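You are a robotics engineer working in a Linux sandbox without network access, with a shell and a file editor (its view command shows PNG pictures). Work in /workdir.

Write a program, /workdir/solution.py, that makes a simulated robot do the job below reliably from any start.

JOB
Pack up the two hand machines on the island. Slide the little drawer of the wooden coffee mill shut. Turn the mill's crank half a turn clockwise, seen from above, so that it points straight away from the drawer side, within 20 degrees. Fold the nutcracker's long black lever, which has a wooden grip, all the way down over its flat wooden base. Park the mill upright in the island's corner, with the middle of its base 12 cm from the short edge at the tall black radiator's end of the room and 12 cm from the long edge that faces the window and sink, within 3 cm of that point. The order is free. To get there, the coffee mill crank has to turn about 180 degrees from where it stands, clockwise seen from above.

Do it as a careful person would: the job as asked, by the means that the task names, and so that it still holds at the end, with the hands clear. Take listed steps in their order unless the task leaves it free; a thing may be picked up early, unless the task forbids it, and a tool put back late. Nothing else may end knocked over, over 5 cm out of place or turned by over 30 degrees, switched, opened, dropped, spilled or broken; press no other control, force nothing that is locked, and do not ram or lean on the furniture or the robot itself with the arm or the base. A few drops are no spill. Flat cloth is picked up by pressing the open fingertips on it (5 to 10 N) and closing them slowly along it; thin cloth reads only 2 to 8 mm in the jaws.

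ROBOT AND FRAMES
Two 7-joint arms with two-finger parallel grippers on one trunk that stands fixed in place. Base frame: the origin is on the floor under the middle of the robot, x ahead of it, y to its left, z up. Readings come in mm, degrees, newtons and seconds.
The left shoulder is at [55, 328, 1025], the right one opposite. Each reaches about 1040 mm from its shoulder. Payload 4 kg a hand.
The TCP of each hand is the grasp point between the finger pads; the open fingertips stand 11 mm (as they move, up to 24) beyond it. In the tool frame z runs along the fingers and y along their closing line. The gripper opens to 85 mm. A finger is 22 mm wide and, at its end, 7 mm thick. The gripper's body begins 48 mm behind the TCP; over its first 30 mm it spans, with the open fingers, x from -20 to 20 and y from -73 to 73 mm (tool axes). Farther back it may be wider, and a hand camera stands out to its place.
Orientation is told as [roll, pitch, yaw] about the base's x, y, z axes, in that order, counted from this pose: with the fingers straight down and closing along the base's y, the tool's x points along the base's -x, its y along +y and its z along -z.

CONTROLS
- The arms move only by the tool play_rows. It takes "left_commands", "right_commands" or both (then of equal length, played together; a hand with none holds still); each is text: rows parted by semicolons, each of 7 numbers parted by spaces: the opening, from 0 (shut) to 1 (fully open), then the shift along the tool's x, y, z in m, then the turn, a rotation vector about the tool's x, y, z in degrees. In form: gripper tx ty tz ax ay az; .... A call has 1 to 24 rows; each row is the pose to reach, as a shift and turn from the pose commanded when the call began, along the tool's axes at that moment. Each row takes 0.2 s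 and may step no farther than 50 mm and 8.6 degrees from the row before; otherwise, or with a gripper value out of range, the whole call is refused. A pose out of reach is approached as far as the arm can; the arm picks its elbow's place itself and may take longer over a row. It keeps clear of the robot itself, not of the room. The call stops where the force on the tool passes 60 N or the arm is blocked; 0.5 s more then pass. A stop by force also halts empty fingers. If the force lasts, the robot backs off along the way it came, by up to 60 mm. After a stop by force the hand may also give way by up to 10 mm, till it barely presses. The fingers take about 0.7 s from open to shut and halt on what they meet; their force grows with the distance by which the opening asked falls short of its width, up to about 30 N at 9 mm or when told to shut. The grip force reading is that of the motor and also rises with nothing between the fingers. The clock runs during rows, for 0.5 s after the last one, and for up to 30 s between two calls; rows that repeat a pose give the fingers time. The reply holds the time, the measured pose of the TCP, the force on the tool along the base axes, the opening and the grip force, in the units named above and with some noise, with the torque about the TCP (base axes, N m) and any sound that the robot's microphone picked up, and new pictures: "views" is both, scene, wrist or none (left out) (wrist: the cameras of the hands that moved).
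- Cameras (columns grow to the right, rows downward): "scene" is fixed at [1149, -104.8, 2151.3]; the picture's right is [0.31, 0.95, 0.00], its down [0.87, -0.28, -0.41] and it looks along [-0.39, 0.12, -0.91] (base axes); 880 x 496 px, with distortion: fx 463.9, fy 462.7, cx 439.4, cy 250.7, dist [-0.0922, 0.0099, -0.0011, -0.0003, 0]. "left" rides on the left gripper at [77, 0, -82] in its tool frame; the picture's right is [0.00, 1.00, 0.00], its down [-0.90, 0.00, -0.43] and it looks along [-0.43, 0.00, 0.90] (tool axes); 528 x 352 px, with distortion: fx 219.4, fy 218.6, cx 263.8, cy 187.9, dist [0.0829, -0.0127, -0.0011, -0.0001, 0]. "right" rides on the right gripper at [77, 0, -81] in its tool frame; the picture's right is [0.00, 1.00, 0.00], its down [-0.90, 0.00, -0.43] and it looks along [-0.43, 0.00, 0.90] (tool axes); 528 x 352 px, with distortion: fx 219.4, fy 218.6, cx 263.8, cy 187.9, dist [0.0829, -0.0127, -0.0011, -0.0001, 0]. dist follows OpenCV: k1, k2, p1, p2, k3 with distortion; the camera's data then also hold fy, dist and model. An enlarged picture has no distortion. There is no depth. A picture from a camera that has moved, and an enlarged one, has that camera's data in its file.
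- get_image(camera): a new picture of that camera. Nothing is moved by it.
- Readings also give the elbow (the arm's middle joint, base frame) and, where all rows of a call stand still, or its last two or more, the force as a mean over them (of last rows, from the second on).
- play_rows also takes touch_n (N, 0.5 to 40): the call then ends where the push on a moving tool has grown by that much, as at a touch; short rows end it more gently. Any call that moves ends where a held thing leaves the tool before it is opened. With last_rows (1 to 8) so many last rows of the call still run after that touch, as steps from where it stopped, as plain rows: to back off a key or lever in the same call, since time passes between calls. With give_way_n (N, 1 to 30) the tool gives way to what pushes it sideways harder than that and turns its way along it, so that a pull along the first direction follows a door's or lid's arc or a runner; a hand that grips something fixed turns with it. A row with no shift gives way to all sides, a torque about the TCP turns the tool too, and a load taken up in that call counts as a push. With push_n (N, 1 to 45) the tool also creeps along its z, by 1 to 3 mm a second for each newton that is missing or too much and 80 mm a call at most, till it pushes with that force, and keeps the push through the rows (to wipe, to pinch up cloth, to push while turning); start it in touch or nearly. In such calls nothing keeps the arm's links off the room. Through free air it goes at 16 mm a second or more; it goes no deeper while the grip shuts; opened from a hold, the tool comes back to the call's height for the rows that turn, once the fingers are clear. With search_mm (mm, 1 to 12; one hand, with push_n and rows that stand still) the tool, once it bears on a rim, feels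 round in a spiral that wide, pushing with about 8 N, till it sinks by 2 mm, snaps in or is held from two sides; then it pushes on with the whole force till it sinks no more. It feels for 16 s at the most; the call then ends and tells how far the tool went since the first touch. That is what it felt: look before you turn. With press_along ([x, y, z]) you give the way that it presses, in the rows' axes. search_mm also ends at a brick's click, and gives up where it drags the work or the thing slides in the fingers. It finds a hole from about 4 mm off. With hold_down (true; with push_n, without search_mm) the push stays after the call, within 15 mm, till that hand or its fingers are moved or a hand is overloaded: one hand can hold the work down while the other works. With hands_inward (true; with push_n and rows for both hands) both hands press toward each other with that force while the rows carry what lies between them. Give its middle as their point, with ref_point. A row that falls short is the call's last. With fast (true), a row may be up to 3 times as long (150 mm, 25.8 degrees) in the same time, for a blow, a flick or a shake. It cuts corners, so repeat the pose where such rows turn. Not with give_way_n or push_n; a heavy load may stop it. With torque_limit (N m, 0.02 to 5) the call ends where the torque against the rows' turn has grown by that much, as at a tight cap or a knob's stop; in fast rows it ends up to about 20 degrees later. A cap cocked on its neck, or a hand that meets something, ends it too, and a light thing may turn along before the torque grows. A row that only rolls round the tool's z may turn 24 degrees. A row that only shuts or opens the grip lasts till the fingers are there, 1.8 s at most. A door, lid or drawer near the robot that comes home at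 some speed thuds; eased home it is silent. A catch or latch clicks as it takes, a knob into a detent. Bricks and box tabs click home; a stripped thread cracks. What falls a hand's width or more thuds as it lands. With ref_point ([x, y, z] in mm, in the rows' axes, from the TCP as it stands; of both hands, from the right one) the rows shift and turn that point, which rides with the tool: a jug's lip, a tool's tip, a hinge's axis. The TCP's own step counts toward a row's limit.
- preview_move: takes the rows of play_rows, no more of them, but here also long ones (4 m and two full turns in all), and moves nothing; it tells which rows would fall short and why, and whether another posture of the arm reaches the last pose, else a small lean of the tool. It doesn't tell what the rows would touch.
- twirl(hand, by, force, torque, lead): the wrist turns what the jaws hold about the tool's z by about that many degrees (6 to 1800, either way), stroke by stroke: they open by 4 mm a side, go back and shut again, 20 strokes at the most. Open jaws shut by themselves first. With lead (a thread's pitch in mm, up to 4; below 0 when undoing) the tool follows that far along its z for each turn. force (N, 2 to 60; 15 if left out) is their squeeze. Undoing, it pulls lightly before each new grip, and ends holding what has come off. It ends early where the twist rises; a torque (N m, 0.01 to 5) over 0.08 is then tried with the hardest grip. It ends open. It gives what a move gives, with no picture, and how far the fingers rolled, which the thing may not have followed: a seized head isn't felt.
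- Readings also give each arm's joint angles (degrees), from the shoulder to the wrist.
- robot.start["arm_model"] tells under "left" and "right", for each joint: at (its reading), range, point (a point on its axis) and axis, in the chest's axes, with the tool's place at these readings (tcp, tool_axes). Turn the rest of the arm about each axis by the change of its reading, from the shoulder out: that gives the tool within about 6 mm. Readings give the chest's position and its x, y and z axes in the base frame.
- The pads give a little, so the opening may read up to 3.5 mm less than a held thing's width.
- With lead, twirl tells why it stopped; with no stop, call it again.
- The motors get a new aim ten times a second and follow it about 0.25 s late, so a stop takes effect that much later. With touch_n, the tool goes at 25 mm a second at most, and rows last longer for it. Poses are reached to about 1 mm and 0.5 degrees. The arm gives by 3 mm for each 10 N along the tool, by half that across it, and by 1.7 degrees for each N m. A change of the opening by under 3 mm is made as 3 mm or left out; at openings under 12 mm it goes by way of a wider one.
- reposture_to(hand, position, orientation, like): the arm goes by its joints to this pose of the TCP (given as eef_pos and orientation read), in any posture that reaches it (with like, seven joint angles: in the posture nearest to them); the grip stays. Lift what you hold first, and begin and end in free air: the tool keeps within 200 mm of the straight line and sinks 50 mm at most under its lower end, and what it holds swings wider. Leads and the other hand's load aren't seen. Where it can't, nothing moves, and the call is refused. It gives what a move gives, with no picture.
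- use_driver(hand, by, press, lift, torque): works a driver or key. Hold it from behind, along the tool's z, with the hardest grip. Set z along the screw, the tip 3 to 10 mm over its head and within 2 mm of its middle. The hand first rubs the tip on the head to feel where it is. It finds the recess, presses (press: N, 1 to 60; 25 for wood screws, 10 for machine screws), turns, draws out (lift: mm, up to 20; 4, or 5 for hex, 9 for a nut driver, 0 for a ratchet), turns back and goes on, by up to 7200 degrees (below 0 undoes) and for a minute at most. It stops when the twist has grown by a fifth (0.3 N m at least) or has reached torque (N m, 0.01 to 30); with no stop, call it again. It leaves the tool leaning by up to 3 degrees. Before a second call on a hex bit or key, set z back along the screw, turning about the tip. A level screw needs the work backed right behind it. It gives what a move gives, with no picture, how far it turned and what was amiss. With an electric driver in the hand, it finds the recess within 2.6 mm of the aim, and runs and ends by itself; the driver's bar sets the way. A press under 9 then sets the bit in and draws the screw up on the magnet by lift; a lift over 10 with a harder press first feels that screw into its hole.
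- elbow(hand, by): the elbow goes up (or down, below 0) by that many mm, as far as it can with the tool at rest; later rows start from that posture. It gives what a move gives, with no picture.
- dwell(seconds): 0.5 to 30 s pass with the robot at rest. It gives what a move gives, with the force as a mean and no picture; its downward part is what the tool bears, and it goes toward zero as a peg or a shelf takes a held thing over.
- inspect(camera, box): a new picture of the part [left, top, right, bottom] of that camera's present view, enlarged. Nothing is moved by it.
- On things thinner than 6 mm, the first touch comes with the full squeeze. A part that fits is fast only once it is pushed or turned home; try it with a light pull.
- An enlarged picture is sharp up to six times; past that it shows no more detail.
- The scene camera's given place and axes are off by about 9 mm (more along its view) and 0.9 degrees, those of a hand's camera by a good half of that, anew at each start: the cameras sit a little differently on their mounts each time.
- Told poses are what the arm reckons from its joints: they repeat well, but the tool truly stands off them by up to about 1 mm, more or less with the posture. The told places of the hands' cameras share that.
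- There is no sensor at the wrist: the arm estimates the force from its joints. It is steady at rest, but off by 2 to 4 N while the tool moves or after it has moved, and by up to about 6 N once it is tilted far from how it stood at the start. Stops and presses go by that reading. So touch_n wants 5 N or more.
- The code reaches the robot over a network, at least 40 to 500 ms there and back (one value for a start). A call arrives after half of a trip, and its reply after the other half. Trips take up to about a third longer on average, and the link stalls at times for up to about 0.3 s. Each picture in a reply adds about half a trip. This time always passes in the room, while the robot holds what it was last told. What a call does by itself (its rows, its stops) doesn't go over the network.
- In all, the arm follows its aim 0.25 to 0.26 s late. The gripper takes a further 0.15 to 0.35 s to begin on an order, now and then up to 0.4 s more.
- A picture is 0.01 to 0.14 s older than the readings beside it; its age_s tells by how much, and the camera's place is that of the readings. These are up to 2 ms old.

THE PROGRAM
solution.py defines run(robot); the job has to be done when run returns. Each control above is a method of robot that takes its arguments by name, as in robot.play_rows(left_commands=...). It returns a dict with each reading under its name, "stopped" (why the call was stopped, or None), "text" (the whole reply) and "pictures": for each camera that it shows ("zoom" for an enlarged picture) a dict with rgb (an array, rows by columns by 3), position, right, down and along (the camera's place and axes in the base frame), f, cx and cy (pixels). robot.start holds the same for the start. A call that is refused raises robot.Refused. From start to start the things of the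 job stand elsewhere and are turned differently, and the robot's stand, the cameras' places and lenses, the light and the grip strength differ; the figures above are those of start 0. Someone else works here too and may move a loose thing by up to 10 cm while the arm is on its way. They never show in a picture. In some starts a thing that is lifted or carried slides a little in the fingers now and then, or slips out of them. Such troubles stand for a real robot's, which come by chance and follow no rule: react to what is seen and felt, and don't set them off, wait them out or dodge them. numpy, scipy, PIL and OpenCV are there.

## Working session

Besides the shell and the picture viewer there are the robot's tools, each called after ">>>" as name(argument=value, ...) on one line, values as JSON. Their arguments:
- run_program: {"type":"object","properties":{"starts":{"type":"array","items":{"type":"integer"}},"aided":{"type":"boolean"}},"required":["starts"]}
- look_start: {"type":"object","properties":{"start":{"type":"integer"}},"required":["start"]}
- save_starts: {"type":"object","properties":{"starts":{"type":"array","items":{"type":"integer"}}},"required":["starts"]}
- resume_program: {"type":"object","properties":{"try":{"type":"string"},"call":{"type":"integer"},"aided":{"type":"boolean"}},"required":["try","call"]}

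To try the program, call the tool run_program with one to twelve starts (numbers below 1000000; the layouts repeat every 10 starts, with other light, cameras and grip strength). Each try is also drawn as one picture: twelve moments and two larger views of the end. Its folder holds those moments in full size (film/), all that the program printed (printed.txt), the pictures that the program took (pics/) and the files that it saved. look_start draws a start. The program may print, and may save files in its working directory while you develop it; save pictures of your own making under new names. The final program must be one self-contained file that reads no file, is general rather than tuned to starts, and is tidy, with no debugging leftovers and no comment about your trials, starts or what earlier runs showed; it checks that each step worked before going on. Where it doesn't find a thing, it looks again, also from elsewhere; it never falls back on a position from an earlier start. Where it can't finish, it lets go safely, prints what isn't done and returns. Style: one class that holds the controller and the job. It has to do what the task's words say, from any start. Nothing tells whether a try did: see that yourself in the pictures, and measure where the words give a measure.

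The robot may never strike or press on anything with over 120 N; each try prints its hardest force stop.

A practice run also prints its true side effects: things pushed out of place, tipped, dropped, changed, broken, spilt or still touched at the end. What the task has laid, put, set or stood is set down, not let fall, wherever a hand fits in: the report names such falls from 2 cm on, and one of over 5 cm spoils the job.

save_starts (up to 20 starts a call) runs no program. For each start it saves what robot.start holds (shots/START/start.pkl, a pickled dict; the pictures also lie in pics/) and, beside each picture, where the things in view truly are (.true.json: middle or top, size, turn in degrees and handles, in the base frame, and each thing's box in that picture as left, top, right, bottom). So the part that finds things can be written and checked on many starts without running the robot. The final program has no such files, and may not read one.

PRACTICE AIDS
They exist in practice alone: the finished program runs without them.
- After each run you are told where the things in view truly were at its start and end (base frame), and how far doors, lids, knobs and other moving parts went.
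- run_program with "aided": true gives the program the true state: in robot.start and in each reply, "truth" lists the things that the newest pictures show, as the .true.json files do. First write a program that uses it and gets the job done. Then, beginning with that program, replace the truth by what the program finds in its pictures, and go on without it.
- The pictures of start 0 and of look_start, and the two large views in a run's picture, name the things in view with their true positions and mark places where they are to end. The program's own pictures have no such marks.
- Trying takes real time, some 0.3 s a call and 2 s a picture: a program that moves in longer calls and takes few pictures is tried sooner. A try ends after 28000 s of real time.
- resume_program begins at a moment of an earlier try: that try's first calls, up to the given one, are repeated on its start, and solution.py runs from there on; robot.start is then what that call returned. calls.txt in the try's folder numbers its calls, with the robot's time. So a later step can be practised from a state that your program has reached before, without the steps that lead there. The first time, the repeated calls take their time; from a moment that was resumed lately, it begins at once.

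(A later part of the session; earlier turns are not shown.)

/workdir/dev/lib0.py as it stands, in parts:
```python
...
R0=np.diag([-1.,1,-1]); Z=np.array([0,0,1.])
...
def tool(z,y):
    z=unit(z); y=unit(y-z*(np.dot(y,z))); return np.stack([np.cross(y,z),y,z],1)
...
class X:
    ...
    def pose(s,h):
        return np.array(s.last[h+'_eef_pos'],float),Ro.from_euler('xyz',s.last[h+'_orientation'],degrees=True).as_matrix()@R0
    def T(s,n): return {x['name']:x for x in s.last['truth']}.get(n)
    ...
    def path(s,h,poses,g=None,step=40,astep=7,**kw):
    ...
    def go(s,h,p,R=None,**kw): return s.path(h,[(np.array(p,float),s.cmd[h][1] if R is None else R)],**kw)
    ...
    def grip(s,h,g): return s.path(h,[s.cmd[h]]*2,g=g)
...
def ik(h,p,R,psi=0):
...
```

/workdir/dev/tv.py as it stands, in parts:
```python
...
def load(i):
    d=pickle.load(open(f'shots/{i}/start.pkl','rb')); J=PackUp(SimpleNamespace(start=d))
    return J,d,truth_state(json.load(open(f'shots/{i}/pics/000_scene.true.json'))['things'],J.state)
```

>>> run_program(starts=[10,20,30,40,50,60], aided=true)

```text
start 10: the program ran to its end; ended at 113 s after 51 calls; force stops 0; side effects: none; picture: runs/010_start10/film.png
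truly, at the start (base frame, mm): coffee mill drawer middle [499.0, -16.0, 945.0], slid to 50.0 (shut 0.0, open 70.0); coffee mill crank middle [507.0, -28.0, 1098.0], turned to 90.0 degrees (shut 0.0, open 360.0); nutcracker lever middle [884.0, 49.0, 1112.0], turned to 74.9 degrees (shut 75.0, open 0.0); coffee mill middle [540.0, -78.0, 985.0], turned -146.0 degrees; island far end top [850.0, 20.0, 910.0], turned -180.0 degrees; front right hob knob middle [497.0, 535.0, 928.0], turned to 0.0 degrees (shut 0.0, open 150.0); rear right hob knob middle [497.0, 605.0, 928.0], turned to 0.0 degrees (shut 0.0, open 150.0); front right burner cap middle [640.0, 525.0, 941.0], turned 180.0 degrees; front left hob knob middle [497.0, 675.0, 928.0], turned to 0.0 degrees (shut 0.0, open 150.0)
truly, at the end (base frame, mm): coffee mill drawer middle [526.0, -61.0, 945.0], slid to 0.0 (shut 0.0, open 70.0); coffee mill crank middle [573.0, -131.0, 1098.0], turned to 269.5 degrees (shut 0.0, open 360.0); nutcracker lever middle [755.0, 50.0, 967.0], turned to -0.0 degrees (shut 75.0, open 0.0); coffee mill middle [540.0, -81.0, 985.0], turned -146.0 degrees; island far end top [850.0, 20.0, 910.0], turned -180.0 degrees; bench nutcracker middle [776.0, 50.0, 947.0], turned 179.0 degrees
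truly, parts that move: coffee mill drawer slides from 0 (shut) to 70 (open) mm: 50 at the start, -0 to 50 on the way, 0 at the end; coffee mill crank turns from 0 (shut) to 360 (open) degrees: 90 at the start, 89.4 to 270 on the way, 269.5 at the end; nutcracker lever turns from 75 (shut) to 0 (open) degrees: 74.9 at the start, -0 to 75 on the way, -0 at the end; front right hob knob turns from 0 (shut) to 150 (open) degrees: 0 at the start, 0 to 0 on the way, 0 at the end; rear right hob knob turns from 0 (shut) to 150 (open) degrees: 0 at the start, 0 to 0 on the way, 0 at the end; front left hob knob turns from 0 (shut) to 150 (open) degrees: 0 at the start, 0 to 0 on the way, 0 at the end
SHORT ['right_joint angles: [29.4, 53.4, 1.8, 8.4, -2.0, 117.7, 12.2]', 'right hand out of reach, approached as far as the arm can: row 8 (row 8: joint 6 at its end (1 is at the shoulder); short by 4.0 mm and 3.0 degrees)']
SHORT ['right_joint angles: [28.4, 52.8, 2.3, 9.8, -2.3, 116.5, 4.1]', 'right hand out of reach, approached as far as the arm can: row 2 (row 2: joint 6 at its end (1 is at the shoulder); short by 5.0 mm and 3.0 degrees)']
crank [3.9, 2.4, 9.0, 3.3] 270.0 [ 0 -1] y-147 t0
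lift [  0.7   0.  -16.6] [923.0, 1076.0] 11.7 [ 0 -3] y-146 t0 0.1
drawer [(3.3, 50.0), (3.8, 34.3), (2.8, 14.3), (4.5, 0.9), (7.5, -0.0), (10.1, -0.0)] [ 0 -3] y-146 t0
SHORT ['left_joint angles: [-131.6, -46.9, -127.7, 59.7, -34.3, 65.2, -5.7]']
SHORT ['left_joint angles: [-131.4, -48.9, -128.6, 61.5, -34.9, 64.2, -5.1]']
lever [4.6, 3.8, ('at', 35.6), 1.1, 40.9, ('at', -0.0)] [-19.  -2.   0.]

start 20: the program ran to its end; ended at 119 s after 51 calls; force stops 0; side effects: none; picture: runs/010_start20/film.png
truly, at the start (base frame, mm): coffee mill drawer middle [499.0, -16.0, 945.0], slid to 50.0 (shut 0.0, open 70.0); coffee mill crank middle [507.0, -28.0, 1098.0], turned to 90.0 degrees (shut 0.0, open 360.0); nutcracker lever middle [884.0, 49.0, 1112.0], turned to 74.9 degrees (shut 75.0, open 0.0); coffee mill middle [540.0, -78.0, 985.0], turned -146.0 degrees; island far end top [850.0, 20.0, 910.0], turned -180.0 degrees; front right hob knob middle [497.0, 535.0, 928.0], turned to 0.0 degrees (shut 0.0, open 150.0); rear right hob knob middle [497.0, 605.0, 928.0], turned to 0.0 degrees (shut 0.0, open 150.0); front right burner cap middle [640.0, 525.0, 941.0], turned 180.0 degrees; front left hob knob middle [497.0, 675.0, 928.0], turned to 0.0 degrees (shut 0.0, open 150.0)
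truly, at the end (base frame, mm): coffee mill drawer middle [523.0, -57.0, 945.0], slid to 0.0 (shut 0.0, open 70.0); coffee mill crank middle [575.0, -124.0, 1098.0], turned to 265.0 degrees (shut 0.0, open 360.0); nutcracker lever middle [759.0, 51.0, 967.0], turned to -0.0 degrees (shut 75.0, open 0.0); coffee mill middle [537.0, -77.0, 985.0], turned -146.0 degrees; island far end top [850.0, 20.0, 910.0], turned -180.0 degrees; bench nutcracker middle [780.0, 51.0, 947.0], turned 179.0 degrees
truly, parts that move: coffee mill drawer slides from 0 (shut) to 70 (open) mm: 50 at the start, -0 to 50 on the way, 0 at the end; coffee mill crank turns from 0 (shut) to 360 (open) degrees: 90 at the start, 89.3 to 265.4 on the way, 265 at the end; nutcracker lever turns from 75 (shut) to 0 (open) degrees: 74.9 at the start, -0 to 74.9 on the way, -0 at the end; front right hob knob turns from 0 (shut) to 150 (open) degrees: 0 at the start, 0 to 0 on the way, 0 at the end; rear right hob knob turns from 0 (shut) to 150 (open) degrees: 0 at the start, 0 to 0 on the way, 0 at the end; front left hob knob turns from 0 (shut) to 150 (open) degrees: 0 at the start, 0 to 0 on the way, 0 at the end; far island cupboard door turns from 0 (shut) to 100 (open) degrees: 0 at the start, 0 to 0 on the way, 0 at the end
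crank [3.0, 3.5, 4.9, 4.3] 265.4 [0 0] y-146 t0
lift [ -1.4  -0.6 -16.8] [923.0, 1079.0] 11.6 [-3  1] y-146 t0 0.1
SHORT ['right_joint angles: [29.6, 14.3, 8.3, 62.2, -2.2, 103.5, -73.4]']
drawer [(-0.5, 50.0), (6.9, 36.3), (4.0, 16.4), (4.4, 2.8), (5.4, -0.0), (8.7, -0.0)] [-3  1] y-146 t0
SHORT ['left_joint angles: [-131.5, -47.0, -127.4, 60.0, -34.3, 64.9, -5.5]']
SHORT ['left_joint angles: [-131.6, -49.0, -129.0, 61.0, -34.5, 64.3, -5.6]']
lever [3.8, 2.5, ('at', 35.8), 1.5, 42.9, ('at', -0.0)] [-15.   0.   0.]

start 30: the program ran to its end; ended at 129 s after 51 calls; force stops 0; side effects: none; picture: runs/010_start30/film.png
truly, at the start (base frame, mm): coffee mill drawer middle [499.0, -16.0, 945.0], slid to 50.0 (shut 0.0, open 70.0); coffee mill crank middle [507.0, -28.0, 1098.0], turned to 90.0 degrees (shut 0.0, open 360.0); nutcracker lever middle [884.0, 49.0, 1112.0], turned to 74.9 degrees (shut 75.0, open 0.0); coffee mill middle [540.0, -78.0, 985.0], turned -146.0 degrees; island far end top [850.0, 20.0, 910.0], turned -180.0 degrees; front right hob knob middle [497.0, 535.0, 928.0], turned to 0.0 degrees (shut 0.0, open 150.0); rear right hob knob middle [497.0, 605.0, 928.0], turned to 0.0 degrees (shut 0.0, open 150.0); front right burner cap middle [640.0, 525.0, 941.0], turned 180.0 degrees; front left hob knob middle [497.0, 675.0, 928.0], turned to 0.0 degrees (shut 0.0, open 150.0)
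truly, at the end (base frame, mm): coffee mill drawer middle [524.0, -57.0, 945.0], slid to 0.0 (shut 0.0, open 70.0); coffee mill crank middle [574.0, -125.0, 1098.0], turned to 266.9 degrees (shut 0.0, open 360.0); nutcracker lever middle [760.0, 46.0, 967.0], turned to -0.0 degrees (shut 75.0, open 0.0); coffee mill middle [538.0, -77.0, 985.0], turned -146.0 degrees; island far end top [850.0, 20.0, 910.0], turned -180.0 degrees; bench nutcracker middle [781.0, 47.0, 947.0], turned -180.0 degrees
truly, parts that move: coffee mill drawer slides from 0 (shut) to 70 (open) mm: 50 at the start, -0 to 50.1 on the way, 0 at the end; coffee mill crank turns from 0 (shut) to 360 (open) degrees: 90 at the start, 89.3 to 267 on the way, 266.9 at the end; nutcracker lever turns from 75 (shut) to 0 (open) degrees: 74.9 at the start, -0 to 75 on the way, -0 at the end; front right hob knob turns from 0 (shut) to 150 (open) degrees: 0 at the start, 0 to 0 on the way, 0 at the end; rear right hob knob turns from 0 (shut) to 150 (open) degrees: 0 at the start, 0 to 0 on the way, 0 at the end; front left hob knob turns from 0 (shut) to 150 (open) degrees: 0 at the start, 0 to 0 on the way, 0 at the end
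crank [0.9, 5.7, 7.3, 7.4] 266.8 [0 0] y-146 t0
lift [ -1.5   1.3 -17.7] [924.0, 1081.0] 11.3 [-2  1] y-146 t0 0.0
drawer [(0.5, 50.1), (4.6, 37.7), (4.3, 17.9), (5.7, 4.0), (4.7, 0.6), (7.1, -0.0)] [-2  1] y-146 t0
SHORT ['left_joint angles: [-131.5, -47.2, -127.1, 59.8, -35.0, 65.4, -5.2]']
SHORT ['left_joint angles: [-128.5, -46.5, -124.8, 59.8, -33.3, 71.8, -6.9]']
lever [4.6, 4.0, ('at', 35.8), 0.8, 41.4, ('at', -0.0)] [-14.  -2.   0.]

start 40: the program ran to its end; ended at 125 s after 51 calls; force stops 0; side effects: none; picture: runs/010_start40/film.png
truly, at the start (base frame, mm): coffee mill drawer middle [499.0, -16.0, 945.0], slid to 50.0 (shut 0.0, open 70.0); coffee mill crank middle [507.0, -28.0, 1098.0], turned to 90.0 degrees (shut 0.0, open 360.0); nutcracker lever middle [884.0, 49.0, 1112.0], turned to 74.9 degrees (shut 75.0, open 0.0); coffee mill middle [540.0, -78.0, 985.0], turned -146.0 degrees; island far end top [850.0, 20.0, 910.0], turned -180.0 degrees; front right hob knob middle [497.0, 535.0, 928.0], turned to 0.0 degrees (shut 0.0, open 150.0); rear right hob knob middle [497.0, 605.0, 928.0], turned to 0.0 degrees (shut 0.0, open 150.0); front right burner cap middle [640.0, 525.0, 941.0], turned 180.0 degrees; front left hob knob middle [497.0, 675.0, 928.0], turned to 0.0 degrees (shut 0.0, open 150.0)
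truly, at the end (base frame, mm): coffee mill drawer middle [524.0, -56.0, 945.0], slid to 0.0 (shut 0.0, open 70.0); coffee mill crank middle [576.0, -124.0, 1098.0], turned to 264.4 degrees (shut 0.0, open 360.0); nutcracker lever middle [762.0, 50.0, 967.0], turned to -0.0 degrees (shut 75.0, open 0.0); coffee mill middle [538.0, -77.0, 985.0], turned -146.0 degrees; island far end top [850.0, 20.0, 910.0], turned -180.0 degrees; bench nutcracker middle [783.0, 50.0, 947.0], turned 180.0 degrees
truly, parts that move: coffee mill drawer slides from 0 (shut) to 70 (open) mm: 50 at the start, -0 to 50.2 on the way, 0 at the end; coffee mill crank turns from 0 (shut) to 360 (open) degrees: 90 at the start, 89.4 to 264.5 on the way, 264.4 at the end; nutcracker lever turns from 75 (shut) to 0 (open) degrees: 74.9 at the start, -0 to 74.9 on the way, -0 at the end; front right hob knob turns from 0 (shut) to 150 (open) degrees: 0 at the start, 0 to 0 on the way, 0 at the end; rear right hob knob turns from 0 (shut) to 150 (open) degrees: 0 at the start, 0 to 0 on the way, 0 at the end; front left hob knob turns from 0 (shut) to 150 (open) degrees: 0 at the start, 0 to 0 on the way, 0 at the end; far island cupboard door turns from 0 (shut) to 100 (open) degrees: 0 at the start, 0 to 0 on the way, 0 at the end
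crank [2.2, 3.3, 7.0, 5.2] 264.2 [0 0] y-147 t0
lift [ -0.6  -1.4 -18.1] [923.0, 1079.0] 11.6 [-2  1] y-146 t0 0.0
SHORT ['right_joint angles: [30.8, 14.3, 9.8, 62.0, -2.6, 103.6, -72.8]']
drawer [(-2.2, 50.2), (2.9, 36.4), (2.2, 16.3), (2.3, 2.7), (2.6, -0.0), (5.4, -0.0)] [-2  1] y-146 t0
SHORT ['left_joint angles: [-132.0, -47.2, -127.6, 59.4, -34.6, 65.5, -5.2]']
SHORT ['left_joint angles: [-129.3, -46.4, -125.6, 59.7, -33.2, 71.6, -6.3]']
lever [2.9, 1.4, ('at', 36.3), -0.2, 38.4, ('at', -0.0)] [-12.   1.   0.]

start 50: the program ran to its end; ended at 129 s after 51 calls; force stops 0; side effects: none; picture: runs/010_start50/film.png
truly, at the start (base frame, mm): coffee mill drawer middle [499.0, -16.0, 945.0], slid to 50.0 (shut 0.0, open 70.0); coffee mill crank middle [507.0, -28.0, 1098.0], turned to 90.0 degrees (shut 0.0, open 360.0); nutcracker lever middle [884.0, 49.0, 1112.0], turned to 74.9 degrees (shut 75.0, open 0.0); coffee mill middle [540.0, -78.0, 985.0], turned -146.0 degrees; island far end top [850.0, 20.0, 910.0], turned -180.0 degrees; front right hob knob middle [497.0, 535.0, 928.0], turned to 0.0 degrees (shut 0.0, open 150.0); rear right hob knob middle [497.0, 605.0, 928.0], turned to 0.0 degrees (shut 0.0, open 150.0); front right burner cap middle [640.0, 525.0, 941.0], turned 180.0 degrees; front left hob knob middle [497.0, 675.0, 928.0], turned to 0.0 degrees (shut 0.0, open 150.0)
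truly, at the end (base frame, mm): coffee mill drawer middle [527.0, -61.0, 945.0], slid to 0.0 (shut 0.0, open 70.0); coffee mill crank middle [578.0, -128.0, 1098.0], turned to 263.5 degrees (shut 0.0, open 360.0); nutcracker lever middle [761.0, 47.0, 967.0], turned to -0.0 degrees (shut 75.0, open 0.0); coffee mill middle [541.0, -82.0, 985.0], turned -148.0 degrees; island far end top [850.0, 20.0, 910.0], turned -180.0 degrees; bench nutcracker middle [782.0, 47.0, 947.0], turned -180.0 degrees
truly, parts that move: coffee mill drawer slides from 0 (shut) to 70 (open) mm: 50 at the start, -0 to 50 on the way, 0 at the end; coffee mill crank turns from 0 (shut) to 360 (open) degrees: 90 at the start, 89.6 to 263.7 on the way, 263.5 at the end; nutcracker lever turns from 75 (shut) to 0 (open) degrees: 74.9 at the start, -0 to 75 on the way, -0 at the end; front right hob knob turns from 0 (shut) to 150 (open) degrees: 0 at the start, 0 to 0 on the way, 0 at the end; rear right hob knob turns from 0 (shut) to 150 (open) degrees: 0 at the start, 0 to 0 on the way, 0 at the end; front left hob knob turns from 0 (shut) to 150 (open) degrees: 0 at the start, 0 to 0 on the way, 0 at the end
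crank [2.7, 3.9, 4.4, 3.9] 263.7 [ 0 -1] y-147 t0
SHORT ['right_joint angles: [31.3, 31.9, 8.3, 54.8, -4.3, 92.7, -75.9]']
SHORT ['right_joint angles: [30.9, 34.0, 8.4, 41.2, -5.0, 104.8, -76.5]']
lift [  0.6   0.9 -18.6] [910.0, 1066.0] 11.6 [ 1 -3] y-148 t0 0.0
drawer [(-1.0, 49.8), (3.8, 35.3), (3.5, 15.3), (3.9, 1.3), (5.7, -0.0), (8.6, -0.0)] [ 1 -3] y-148 t0
SHORT ['left_joint angles: [-131.5, -47.1, -127.4, 59.7, -34.4, 65.0, -5.7]']
SHORT ['left_joint angles: [-131.6, -49.3, -128.5, 61.7, -35.1, 64.0, -4.9]']
lever [5.3, 2.6, ('at', 36.0), 1.1, 40.2, ('at', -0.0)] [-13.  -2.   0.]

start 60: the program ran to its end; ended at 115 s after 51 calls; force stops 0; side effects: none; picture: runs/010_start60/film.png
truly, at the start (base frame, mm): coffee mill drawer middle [499.0, -16.0, 945.0], slid to 50.0 (shut 0.0, open 70.0); coffee mill crank middle [507.0, -28.0, 1098.0], turned to 90.0 degrees (shut 0.0, open 360.0); nutcracker lever middle [884.0, 49.0, 1112.0], turned to 74.9 degrees (shut 75.0, open 0.0); coffee mill middle [540.0, -78.0, 985.0], turned -146.0 degrees; island far end top [850.0, 20.0, 910.0], turned -180.0 degrees; front right hob knob middle [497.0, 535.0, 928.0], turned to 0.0 degrees (shut 0.0, open 150.0); rear right hob knob middle [497.0, 605.0, 928.0], turned to 0.0 degrees (shut 0.0, open 150.0); front right burner cap middle [640.0, 525.0, 941.0], turned 180.0 degrees; front left hob knob middle [497.0, 675.0, 928.0], turned to 0.0 degrees (shut 0.0, open 150.0)
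truly, at the end (base frame, mm): coffee mill drawer middle [525.0, -58.0, 945.0], slid to 0.0 (shut 0.0, open 70.0); coffee mill crank middle [573.0, -128.0, 1098.0], turned to 269.6 degrees (shut 0.0, open 360.0); nutcracker lever middle [756.0, 52.0, 967.0], turned to -0.0 degrees (shut 75.0, open 0.0); coffee mill middle [539.0, -79.0, 985.0], turned -146.0 degrees; island far end top [850.0, 20.0, 910.0], turned -180.0 degrees; bench nutcracker middle [777.0, 52.0, 947.0], turned 179.0 degrees
truly, parts that move: coffee mill drawer slides from 0 (shut) to 70 (open) mm: 50 at the start, -0 to 50 on the way, 0 at the end; coffee mill crank turns from 0 (shut) to 360 (open) degrees: 90 at the start, 89.7 to 269.6 on the way, 269.6 at the end; nutcracker lever turns from 75 (shut) to 0 (open) degrees: 74.9 at the start, -0 to 74.9 on the way, -0 at the end; front right hob knob turns from 0 (shut) to 150 (open) degrees: 0 at the start, 0 to 0 on the way, 0 at the end; rear right hob knob turns from 0 (shut) to 150 (open) degrees: 0 at the start, 0 to 0 on the way, 0 at the end; front left hob knob turns from 0 (shut) to 150 (open) degrees: 0 at the start, 0 to 0 on the way, 0 at the end
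SHORT ['right_joint angles: [29.2, 54.0, 0.3, 7.0, -0.7, 118.6, 11.9]', 'right hand out of reach, approached as far as the arm can: row 8 (row 8: joint 6 at its end (1 is at the shoulder); short by 4.0 mm and 3.0 degrees)']
crank [2.0, 3.4, 3.8, 2.3] 269.5 [0 0] y-146 t0
lift [  0.4   0.7 -18.7] [925.0, 1079.0] 11.5 [-1 -1] y-146 t0 0.1
drawer [(1.0, 50.0), (5.6, 36.8), (5.8, 16.4), (4.9, 2.8), (6.2, -0.0), (8.9, -0.0)] [-1 -1] y-146 t0
SHORT ['left_joint angles: [-131.7, -47.0, -127.6, 59.7, -34.4, 65.2, -5.6]']
SHORT ['left_joint angles: [-131.7, -49.1, -128.7, 60.9, -35.1, 64.5, -5.2]']
lever [2.9, 2.5, ('at', 36.0), 0.4, 41.3, ('at', -0.0)] [-18.   0.   0.]
```

```bash
cd /workdir; cat > dev/e4.py <<'E'
def run(robot):
    x=X(robot); h='left'
    F=lambda:np.array(x.last[h+'_wrist_force'])
    def canon(p,R):
        x.last=x.r.reposture_to(hand=h,position=list(map(float,p)),orientation=Ro.from_matrix(R@R0).as_euler('xyz',degrees=True).tolist(),like=ik(h,np.array(p,float),R).tolist()); x.cmd[h]=(np.array(p,float),R); show('canon')
    def show(t):
        l=x.T('nutcracker lever'); p,R=x.pose(h); print(t,l['now'],l['pivot'],p-x.cmd[h][0],Ro.from_matrix(R@x.cmd[h][1].T).as_rotvec(degrees=True),F(),x.last[h+'_finger_gap'],np.round(x.last[h+'_joint angles'][:3]))
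    l=x.T('nutcracker lever'); pv=np.array(l['pivot']); ax=np.array(l['axis'],float); d=np.cross(Z,ax)
    def lp(a,t,off=0):
        R=tool(-d*np.sin(np.radians(t))-Z*np.cos(np.radians(t)),-ax); a=np.radians(a); return pv+(d*np.cos(a)+Z*np.sin(a))*235-R[:,2]*off,R
    canon([374,335,1230],lp(0,30)[1]); canon(*lp(75,70,80))
    for a,b,t in ((75,40,70),(40,0,50)):
        l=x.T('nutcracker lever'); pv=np.array(l['pivot']); a=l['now']; x.go(h,*lp(a,t,80),g=.6); x.go(h,*lp(a,t),touch_n=8); show('at'); x.grip(h,0); show('grip')
        for m in np.linspace(a,b,5)[:-1]:
            n=m+(b-a)/4; x.path(h,[lp(k,t-a+k) for k in np.linspace(m,n,5)[1:]]); show('%.1f'%n)
        x.grip(h,.6); show('open'); x.go(h,*lp(b,t-a+b,80)); show('back')
E
cat dev/lib0.py dev/e4.py > solution.py
```

```text
(no output)
```

>>> run_program(starts=[10], aided=true)

```text
start 10: the program ran to its end; ended at 44 s after 20 calls; force stops 0; side effects: none; picture: runs/011_start10/film.png
truly, at the start (base frame, mm): coffee mill drawer middle [499.0, -16.0, 945.0], slid to 50.0 (shut 0.0, open 70.0); coffee mill crank middle [507.0, -28.0, 1098.0], turned to 90.0 degrees (shut 0.0, open 360.0); nutcracker lever middle [884.0, 49.0, 1112.0], turned to 74.9 degrees (shut 75.0, open 0.0); coffee mill middle [540.0, -78.0, 985.0], turned -146.0 degrees; island far end top [850.0, 20.0, 910.0], turned -180.0 degrees; front right hob knob middle [497.0, 535.0, 928.0], turned to 0.0 degrees (shut 0.0, open 150.0); rear right hob knob middle [497.0, 605.0, 928.0], turned to 0.0 degrees (shut 0.0, open 150.0); front right burner cap middle [640.0, 525.0, 941.0], turned 180.0 degrees; front left hob knob middle [497.0, 675.0, 928.0], turned to 0.0 degrees (shut 0.0, open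 150.0)
truly, at the end (base frame, mm): coffee mill drawer middle [499.0, -16.0, 945.0], slid to 50.0 (shut 0.0, open 70.0); coffee mill crank middle [507.0, -28.0, 1098.0], turned to 90.0 degrees (shut 0.0, open 360.0); nutcracker lever middle [756.0, 46.0, 967.0], turned to -0.0 degrees (shut 75.0, open 0.0); coffee mill middle [540.0, -78.0, 985.0], turned -146.0 degrees; island far end top [850.0, 20.0, 910.0], turned -180.0 degrees; bench nutcracker middle [777.0, 47.0, 947.0], turned -180.0 degrees
truly, parts that move: coffee mill drawer slides from 0 (shut) to 70 (open) mm: 50 at the start, 50 to 50 on the way, 50 at the end; coffee mill crank turns from 0 (shut) to 360 (open) degrees: 90 at the start, 90 to 90 on the way, 90 at the end; nutcracker lever turns from 75 (shut) to 0 (open) degrees: 74.9 at the start, -0 to 75 on the way, -0 at the end; front right hob knob turns from 0 (shut) to 150 (open) degrees: 0 at the start, 0 to 0 on the way, 0 at the end; rear right hob knob turns from 0 (shut) to 150 (open) degrees: 0 at the start, 0 to 0 on the way, 0 at the end; front left hob knob turns from 0 (shut) to 150 (open) degrees: 0 at the start, 0 to 0 on the way, 0 at the end
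canon 74.9 [924.0, 49.0, 968.0] [-0.5 -0.3 -0.3] [-0.1  0.3  0.1] [-1.1 -0.5  2.5] 85.1 [ -2. -20.   0.]
canon 74.9 [924.0, 49.0, 968.0] [ 0.2 -0.3 -0.2] [-0.   0.1 -0.1] [ 1.5 -1.1  2.3] 85.1 [33. 30.  1.]
at 74.9 [924.0, 49.0, 968.0] [ 0.5  0.4 -0.6] [-0.1  0.1 -0.1] [ 0.  -0.7  3.4] 51.3 [28. 40. -1.]
grip 75.0 [924.0, 49.0, 968.0] [0.4 1.5 0.2] [-0.   0.1  0. ] [1.8 0.  4.6] 23.5 [28. 40. -1.]
66.2 66.0 [924.0, 49.0, 968.0] [1.6 1.  0.2] [ 0.  -0.8  0.3] [5.9 2.5 4. ] 23.5 [26. 38. -8.]
57.5 56.0 [924.0, 49.0, 968.0] [ 1.1  1.4 -1. ] [ 0.1 -0.8 -0. ] [6.6 2.4 2.3] 23.5 [ 23.  38. -14.]
48.7 46.1 [921.0, 48.0, 968.0] [ 1.5  0.6 -1.2] [ 0.1 -1.2  0.2] [5.9 1.7 3.4] 23.5 [ 22.  38. -18.]
40.0 36.2 [916.0, 48.0, 968.0] [ 0.9 -0.1 -1.2] [ 0.  -0.1  0.1] [6.7 0.3 2.8] 23.1 [ 21.  41. -21.]
open 36.1 [916.0, 48.0, 968.0] [-0.3 -0.3  0. ] [-0.1 -0.1  0. ] [1.7 0.  1.1] 50.8 [ 21.  41. -21.]
back 36.1 [916.0, 48.0, 968.0] [-0.4 -0.2 -1. ] [-0.1 -0.1  0. ] [1.3 0.8 1.8] 50.8 [ 23.  35. -21.]
at 36.1 [916.0, 48.0, 968.0] [-0.   0.2 -0.3] [-0.1  0.1  0.2] [-0.2 -0.2  4.4] 50.8 [ 25.  31. -14.]
grip 36.0 [916.0, 48.0, 968.0] [ 0.4  0.8 -0.1] [-0.1  0.1  0.3] [-0.6  0.3  2.2] 24.0 [ 25.  31. -14.]
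27.1 25.2 [916.0, 48.0, 968.0] [ 1.1  0.7 -0.8] [ 0.  -0.3  0.1] [4.8 4.  2.9] 24.0 [ 22.  33. -18.]
18.1 15.3 [913.0, 47.0, 968.0] [ 1.7 -0.1  0.7] [ 0.2 -0.6  0.1] [4.9 1.5 3.7] 24.0 [ 20.  37. -22.]
9.0 5.0 [909.0, 47.0, 968.0] [ 1.8 -0.3  0.2] [-0.1 -0.7  0.2] [5.1 1.8 2.5] 24.0 [ 18.  42. -24.]
SHORT ['left_joint angles: [17.3, 47.3, -25.6, 51.4, 28.2, 71.9, -39.4]']
-0.0 -0.0 [906.0, 47.0, 968.0] [0. 0. 0.] [0. 0. 0.] [ 2.9  1.9 20.6] 24.0 [ 17.  47. -26.]
open -0.0 [906.0, 47.0, 968.0] [0. 0. 0.] [0. 0. 0.] [ 0.3 -0.6 -0.4] 51.3 [ 17.  47. -25.]
SHORT ['left_joint angles: [20.2, 45.7, -22.0, 44.9, 23.2, 82.1, -35.7]']
back -0.0 [906.0, 47.0, 968.0] [0. 0. 0.] [0. 0. 0.] [0.2 0.6 1. ] 51.3 [ 20.  46. -22.]
```

```bash
cd /workdir
df -h /workdir | tail -1; python - <<'E'
import pickle,numpy as np
for i in list(range(10))+[10,23,47]:
    d=pickle.load(open(f'shots/{i}/start.pkl','rb')); print(i,d['left_eef_pos'],d['left_orientation'],d['left_joint angles'],d['right_eef_pos'],d['right_joint angles'])
print([k for k in d]); print(d['arm_model']['left']['range'])
E
cat runs/011_start10/calls.txt | head -8 | cut -c1-200; ls runs/011_start10 runs/004_start0/pics
```

```text
/dev/vda        252G  1.8G   80G   3% /
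0 [373.9, 335.3, 1129.3] [0.0, -0.1, -0.1] [-108.2, -19.1, -78.9, 89.9, -18.8, 93.7, -151.2] [373.9, -335.2, 1129.5] [104.6, -28.0, 69.9, 92.8, 26.4, 96.7, 146.3]
1 [373.6, 335.7, 1129.6] [-0.1, 0.0, 0.1] [-64.4, 34.4, -109.6, 89.8, 32.8, 101.0, 138.0] [373.8, -334.8, 1129.4] [-109.2, -21.1, -77.1, 89.9, -20.6, 94.7, -148.8]
2 [373.2, 335.6, 1129.8] [0.1, 0.0, 0.1] [-74.0, 18.4, -95.6, 89.8, 18.3, 92.1, 158.6] [374.0, -335.2, 1129.4] [-107.8, -18.2, -79.8, 89.8, -17.9, 93.2, -152.5]
3 [373.1, 335.5, 1129.5] [-0.2, 0.0, 0.1] [-106.1, -11.0, -87.6, 89.8, -11.1, 90.7, -161.8] [172.1, -661.3, 1129.8] [-50.7, 4.5, 23.2, 86.7, -1.8, 89.1, -106.2]
4 [373.9, 334.6, 1129.8] [0.1, -0.1, -0.2] [-109.6, -22.0, -76.4, 89.8, -21.4, 95.2, -147.7] [373.3, -336.2, 1129.4] [-108.3, -18.8, -79.3, 89.8, -18.4, 93.6, -151.6]
5 [373.3, 335.2, 1129.1] [0.0, 0.0, 0.0] [110.2, -34.6, 65.6, 92.8, 31.8, 101.2, 137.8] [374.0, -335.1, 1129.6] [-107.8, -18.1, -79.8, 89.8, -18.0, 93.3, -152.5]
6 [373.2, 335.2, 1128.6] [-0.1, 0.1, 0.1] [-62.6, 36.8, -111.6, 90.0, 34.7, 102.8, 134.9] [373.5, -335.3, 1129.3] [104.6, -28.0, 69.9, 92.9, 26.4, 96.7, 146.2]
7 [374.0, 335.2, 1129.7] [0.0, -0.1, -0.1] [-108.4, -19.7, -78.3, 89.8, -19.4, 93.9, -150.6] [373.9, -334.9, 1129.0] [80.3, -7.5, 73.9, 93.0, 6.9, 88.9, 173.3]
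8 [373.4, 335.2, 1129.2] [0.0, 0.0, 0.0] [95.3, -17.8, 75.0, 92.9, 17.2, 91.7, 159.5] [373.6, -335.1, 1129.3] [80.3, -7.2, 73.9, 92.9, 7.0, 89.1, 173.4]
9 [373.6, 334.8, 1129.2] [0.0, -0.1, 0.0] [-108.8, -20.3, -77.8, 89.9, -19.9, 94.3, -149.8] [373.9, -335.8, 1129.2] [104.2, -27.7, 70.2, 92.8, 26.1, 96.4, 146.7]
10 [373.9, 335.5, 1129.9] [0.0, -0.2, 0.1] [-108.5, -19.7, -78.2, 89.8, -19.4, 94.0, -150.5] [373.3, -335.3, 1129.3] [80.7, -7.4, 74.2, 92.9, 7.1, 89.1, 173.2]
23 [373.8, 335.3, 1129.7] [0.0, -0.1, 0.0] [-109.2, -21.1, -77.0, 89.8, -20.6, 94.7, -148.7] [172.0, -661.4, 1129.4] [-67.4, 4.7, 4.7, 86.2, -0.4, 89.1, -108.0]
47 [373.7, 335.8, 1129.0] [0.1, 0.1, -0.1] [113.1, -37.7, 63.5, 92.8, 34.3, 103.7, 133.9] [373.8, -335.6, 1129.4] [104.5, -28.0, 69.9, 92.8, 26.4, 96.7, 146.2]
['stopped', 'text', 'time_s', 'left_eef_pos', 'left_orientation', 'left_wrist_force', 'left_torque', 'left_finger_gap', 'left_finger_force', 'left_joint angles', 'left_elbow', 'right_eef_pos', 'right_orientation', 'right_wrist_force', 'right_torque', 'right_finger_gap', 'right_finger_force', 'right_joint angles', 'right_elbow', 'chest position', 'chest axes', 'pictures', 'arm_model']
[[-175.0, 175.0], [-126.0, 126.0], [-175.0, 175.0], [2.0, 145.0], [-175.0, 175.0], [-117.0, 117.0], [-175.0, 175.0]]
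1 8.5 s reposture_to
2 13.4 s reposture_to
3 15.2 s play_rows
4 19.1 s play_rows
5 20.7 s play_rows
6 22.1 s play_rows
7 23.5 s play_rows
8 24.8 s play_rows
runs/004_start0/pics:
000_left.json
000_left.png
000_right.json
000_right.png
000_scene.json
000_scene.png
001_zoom.json
001_zoom.png
002_zoom.json
002_zoom.png

runs/011_start10:
calls.txt
film
film.png
pics
printed.txt
solution.py
```

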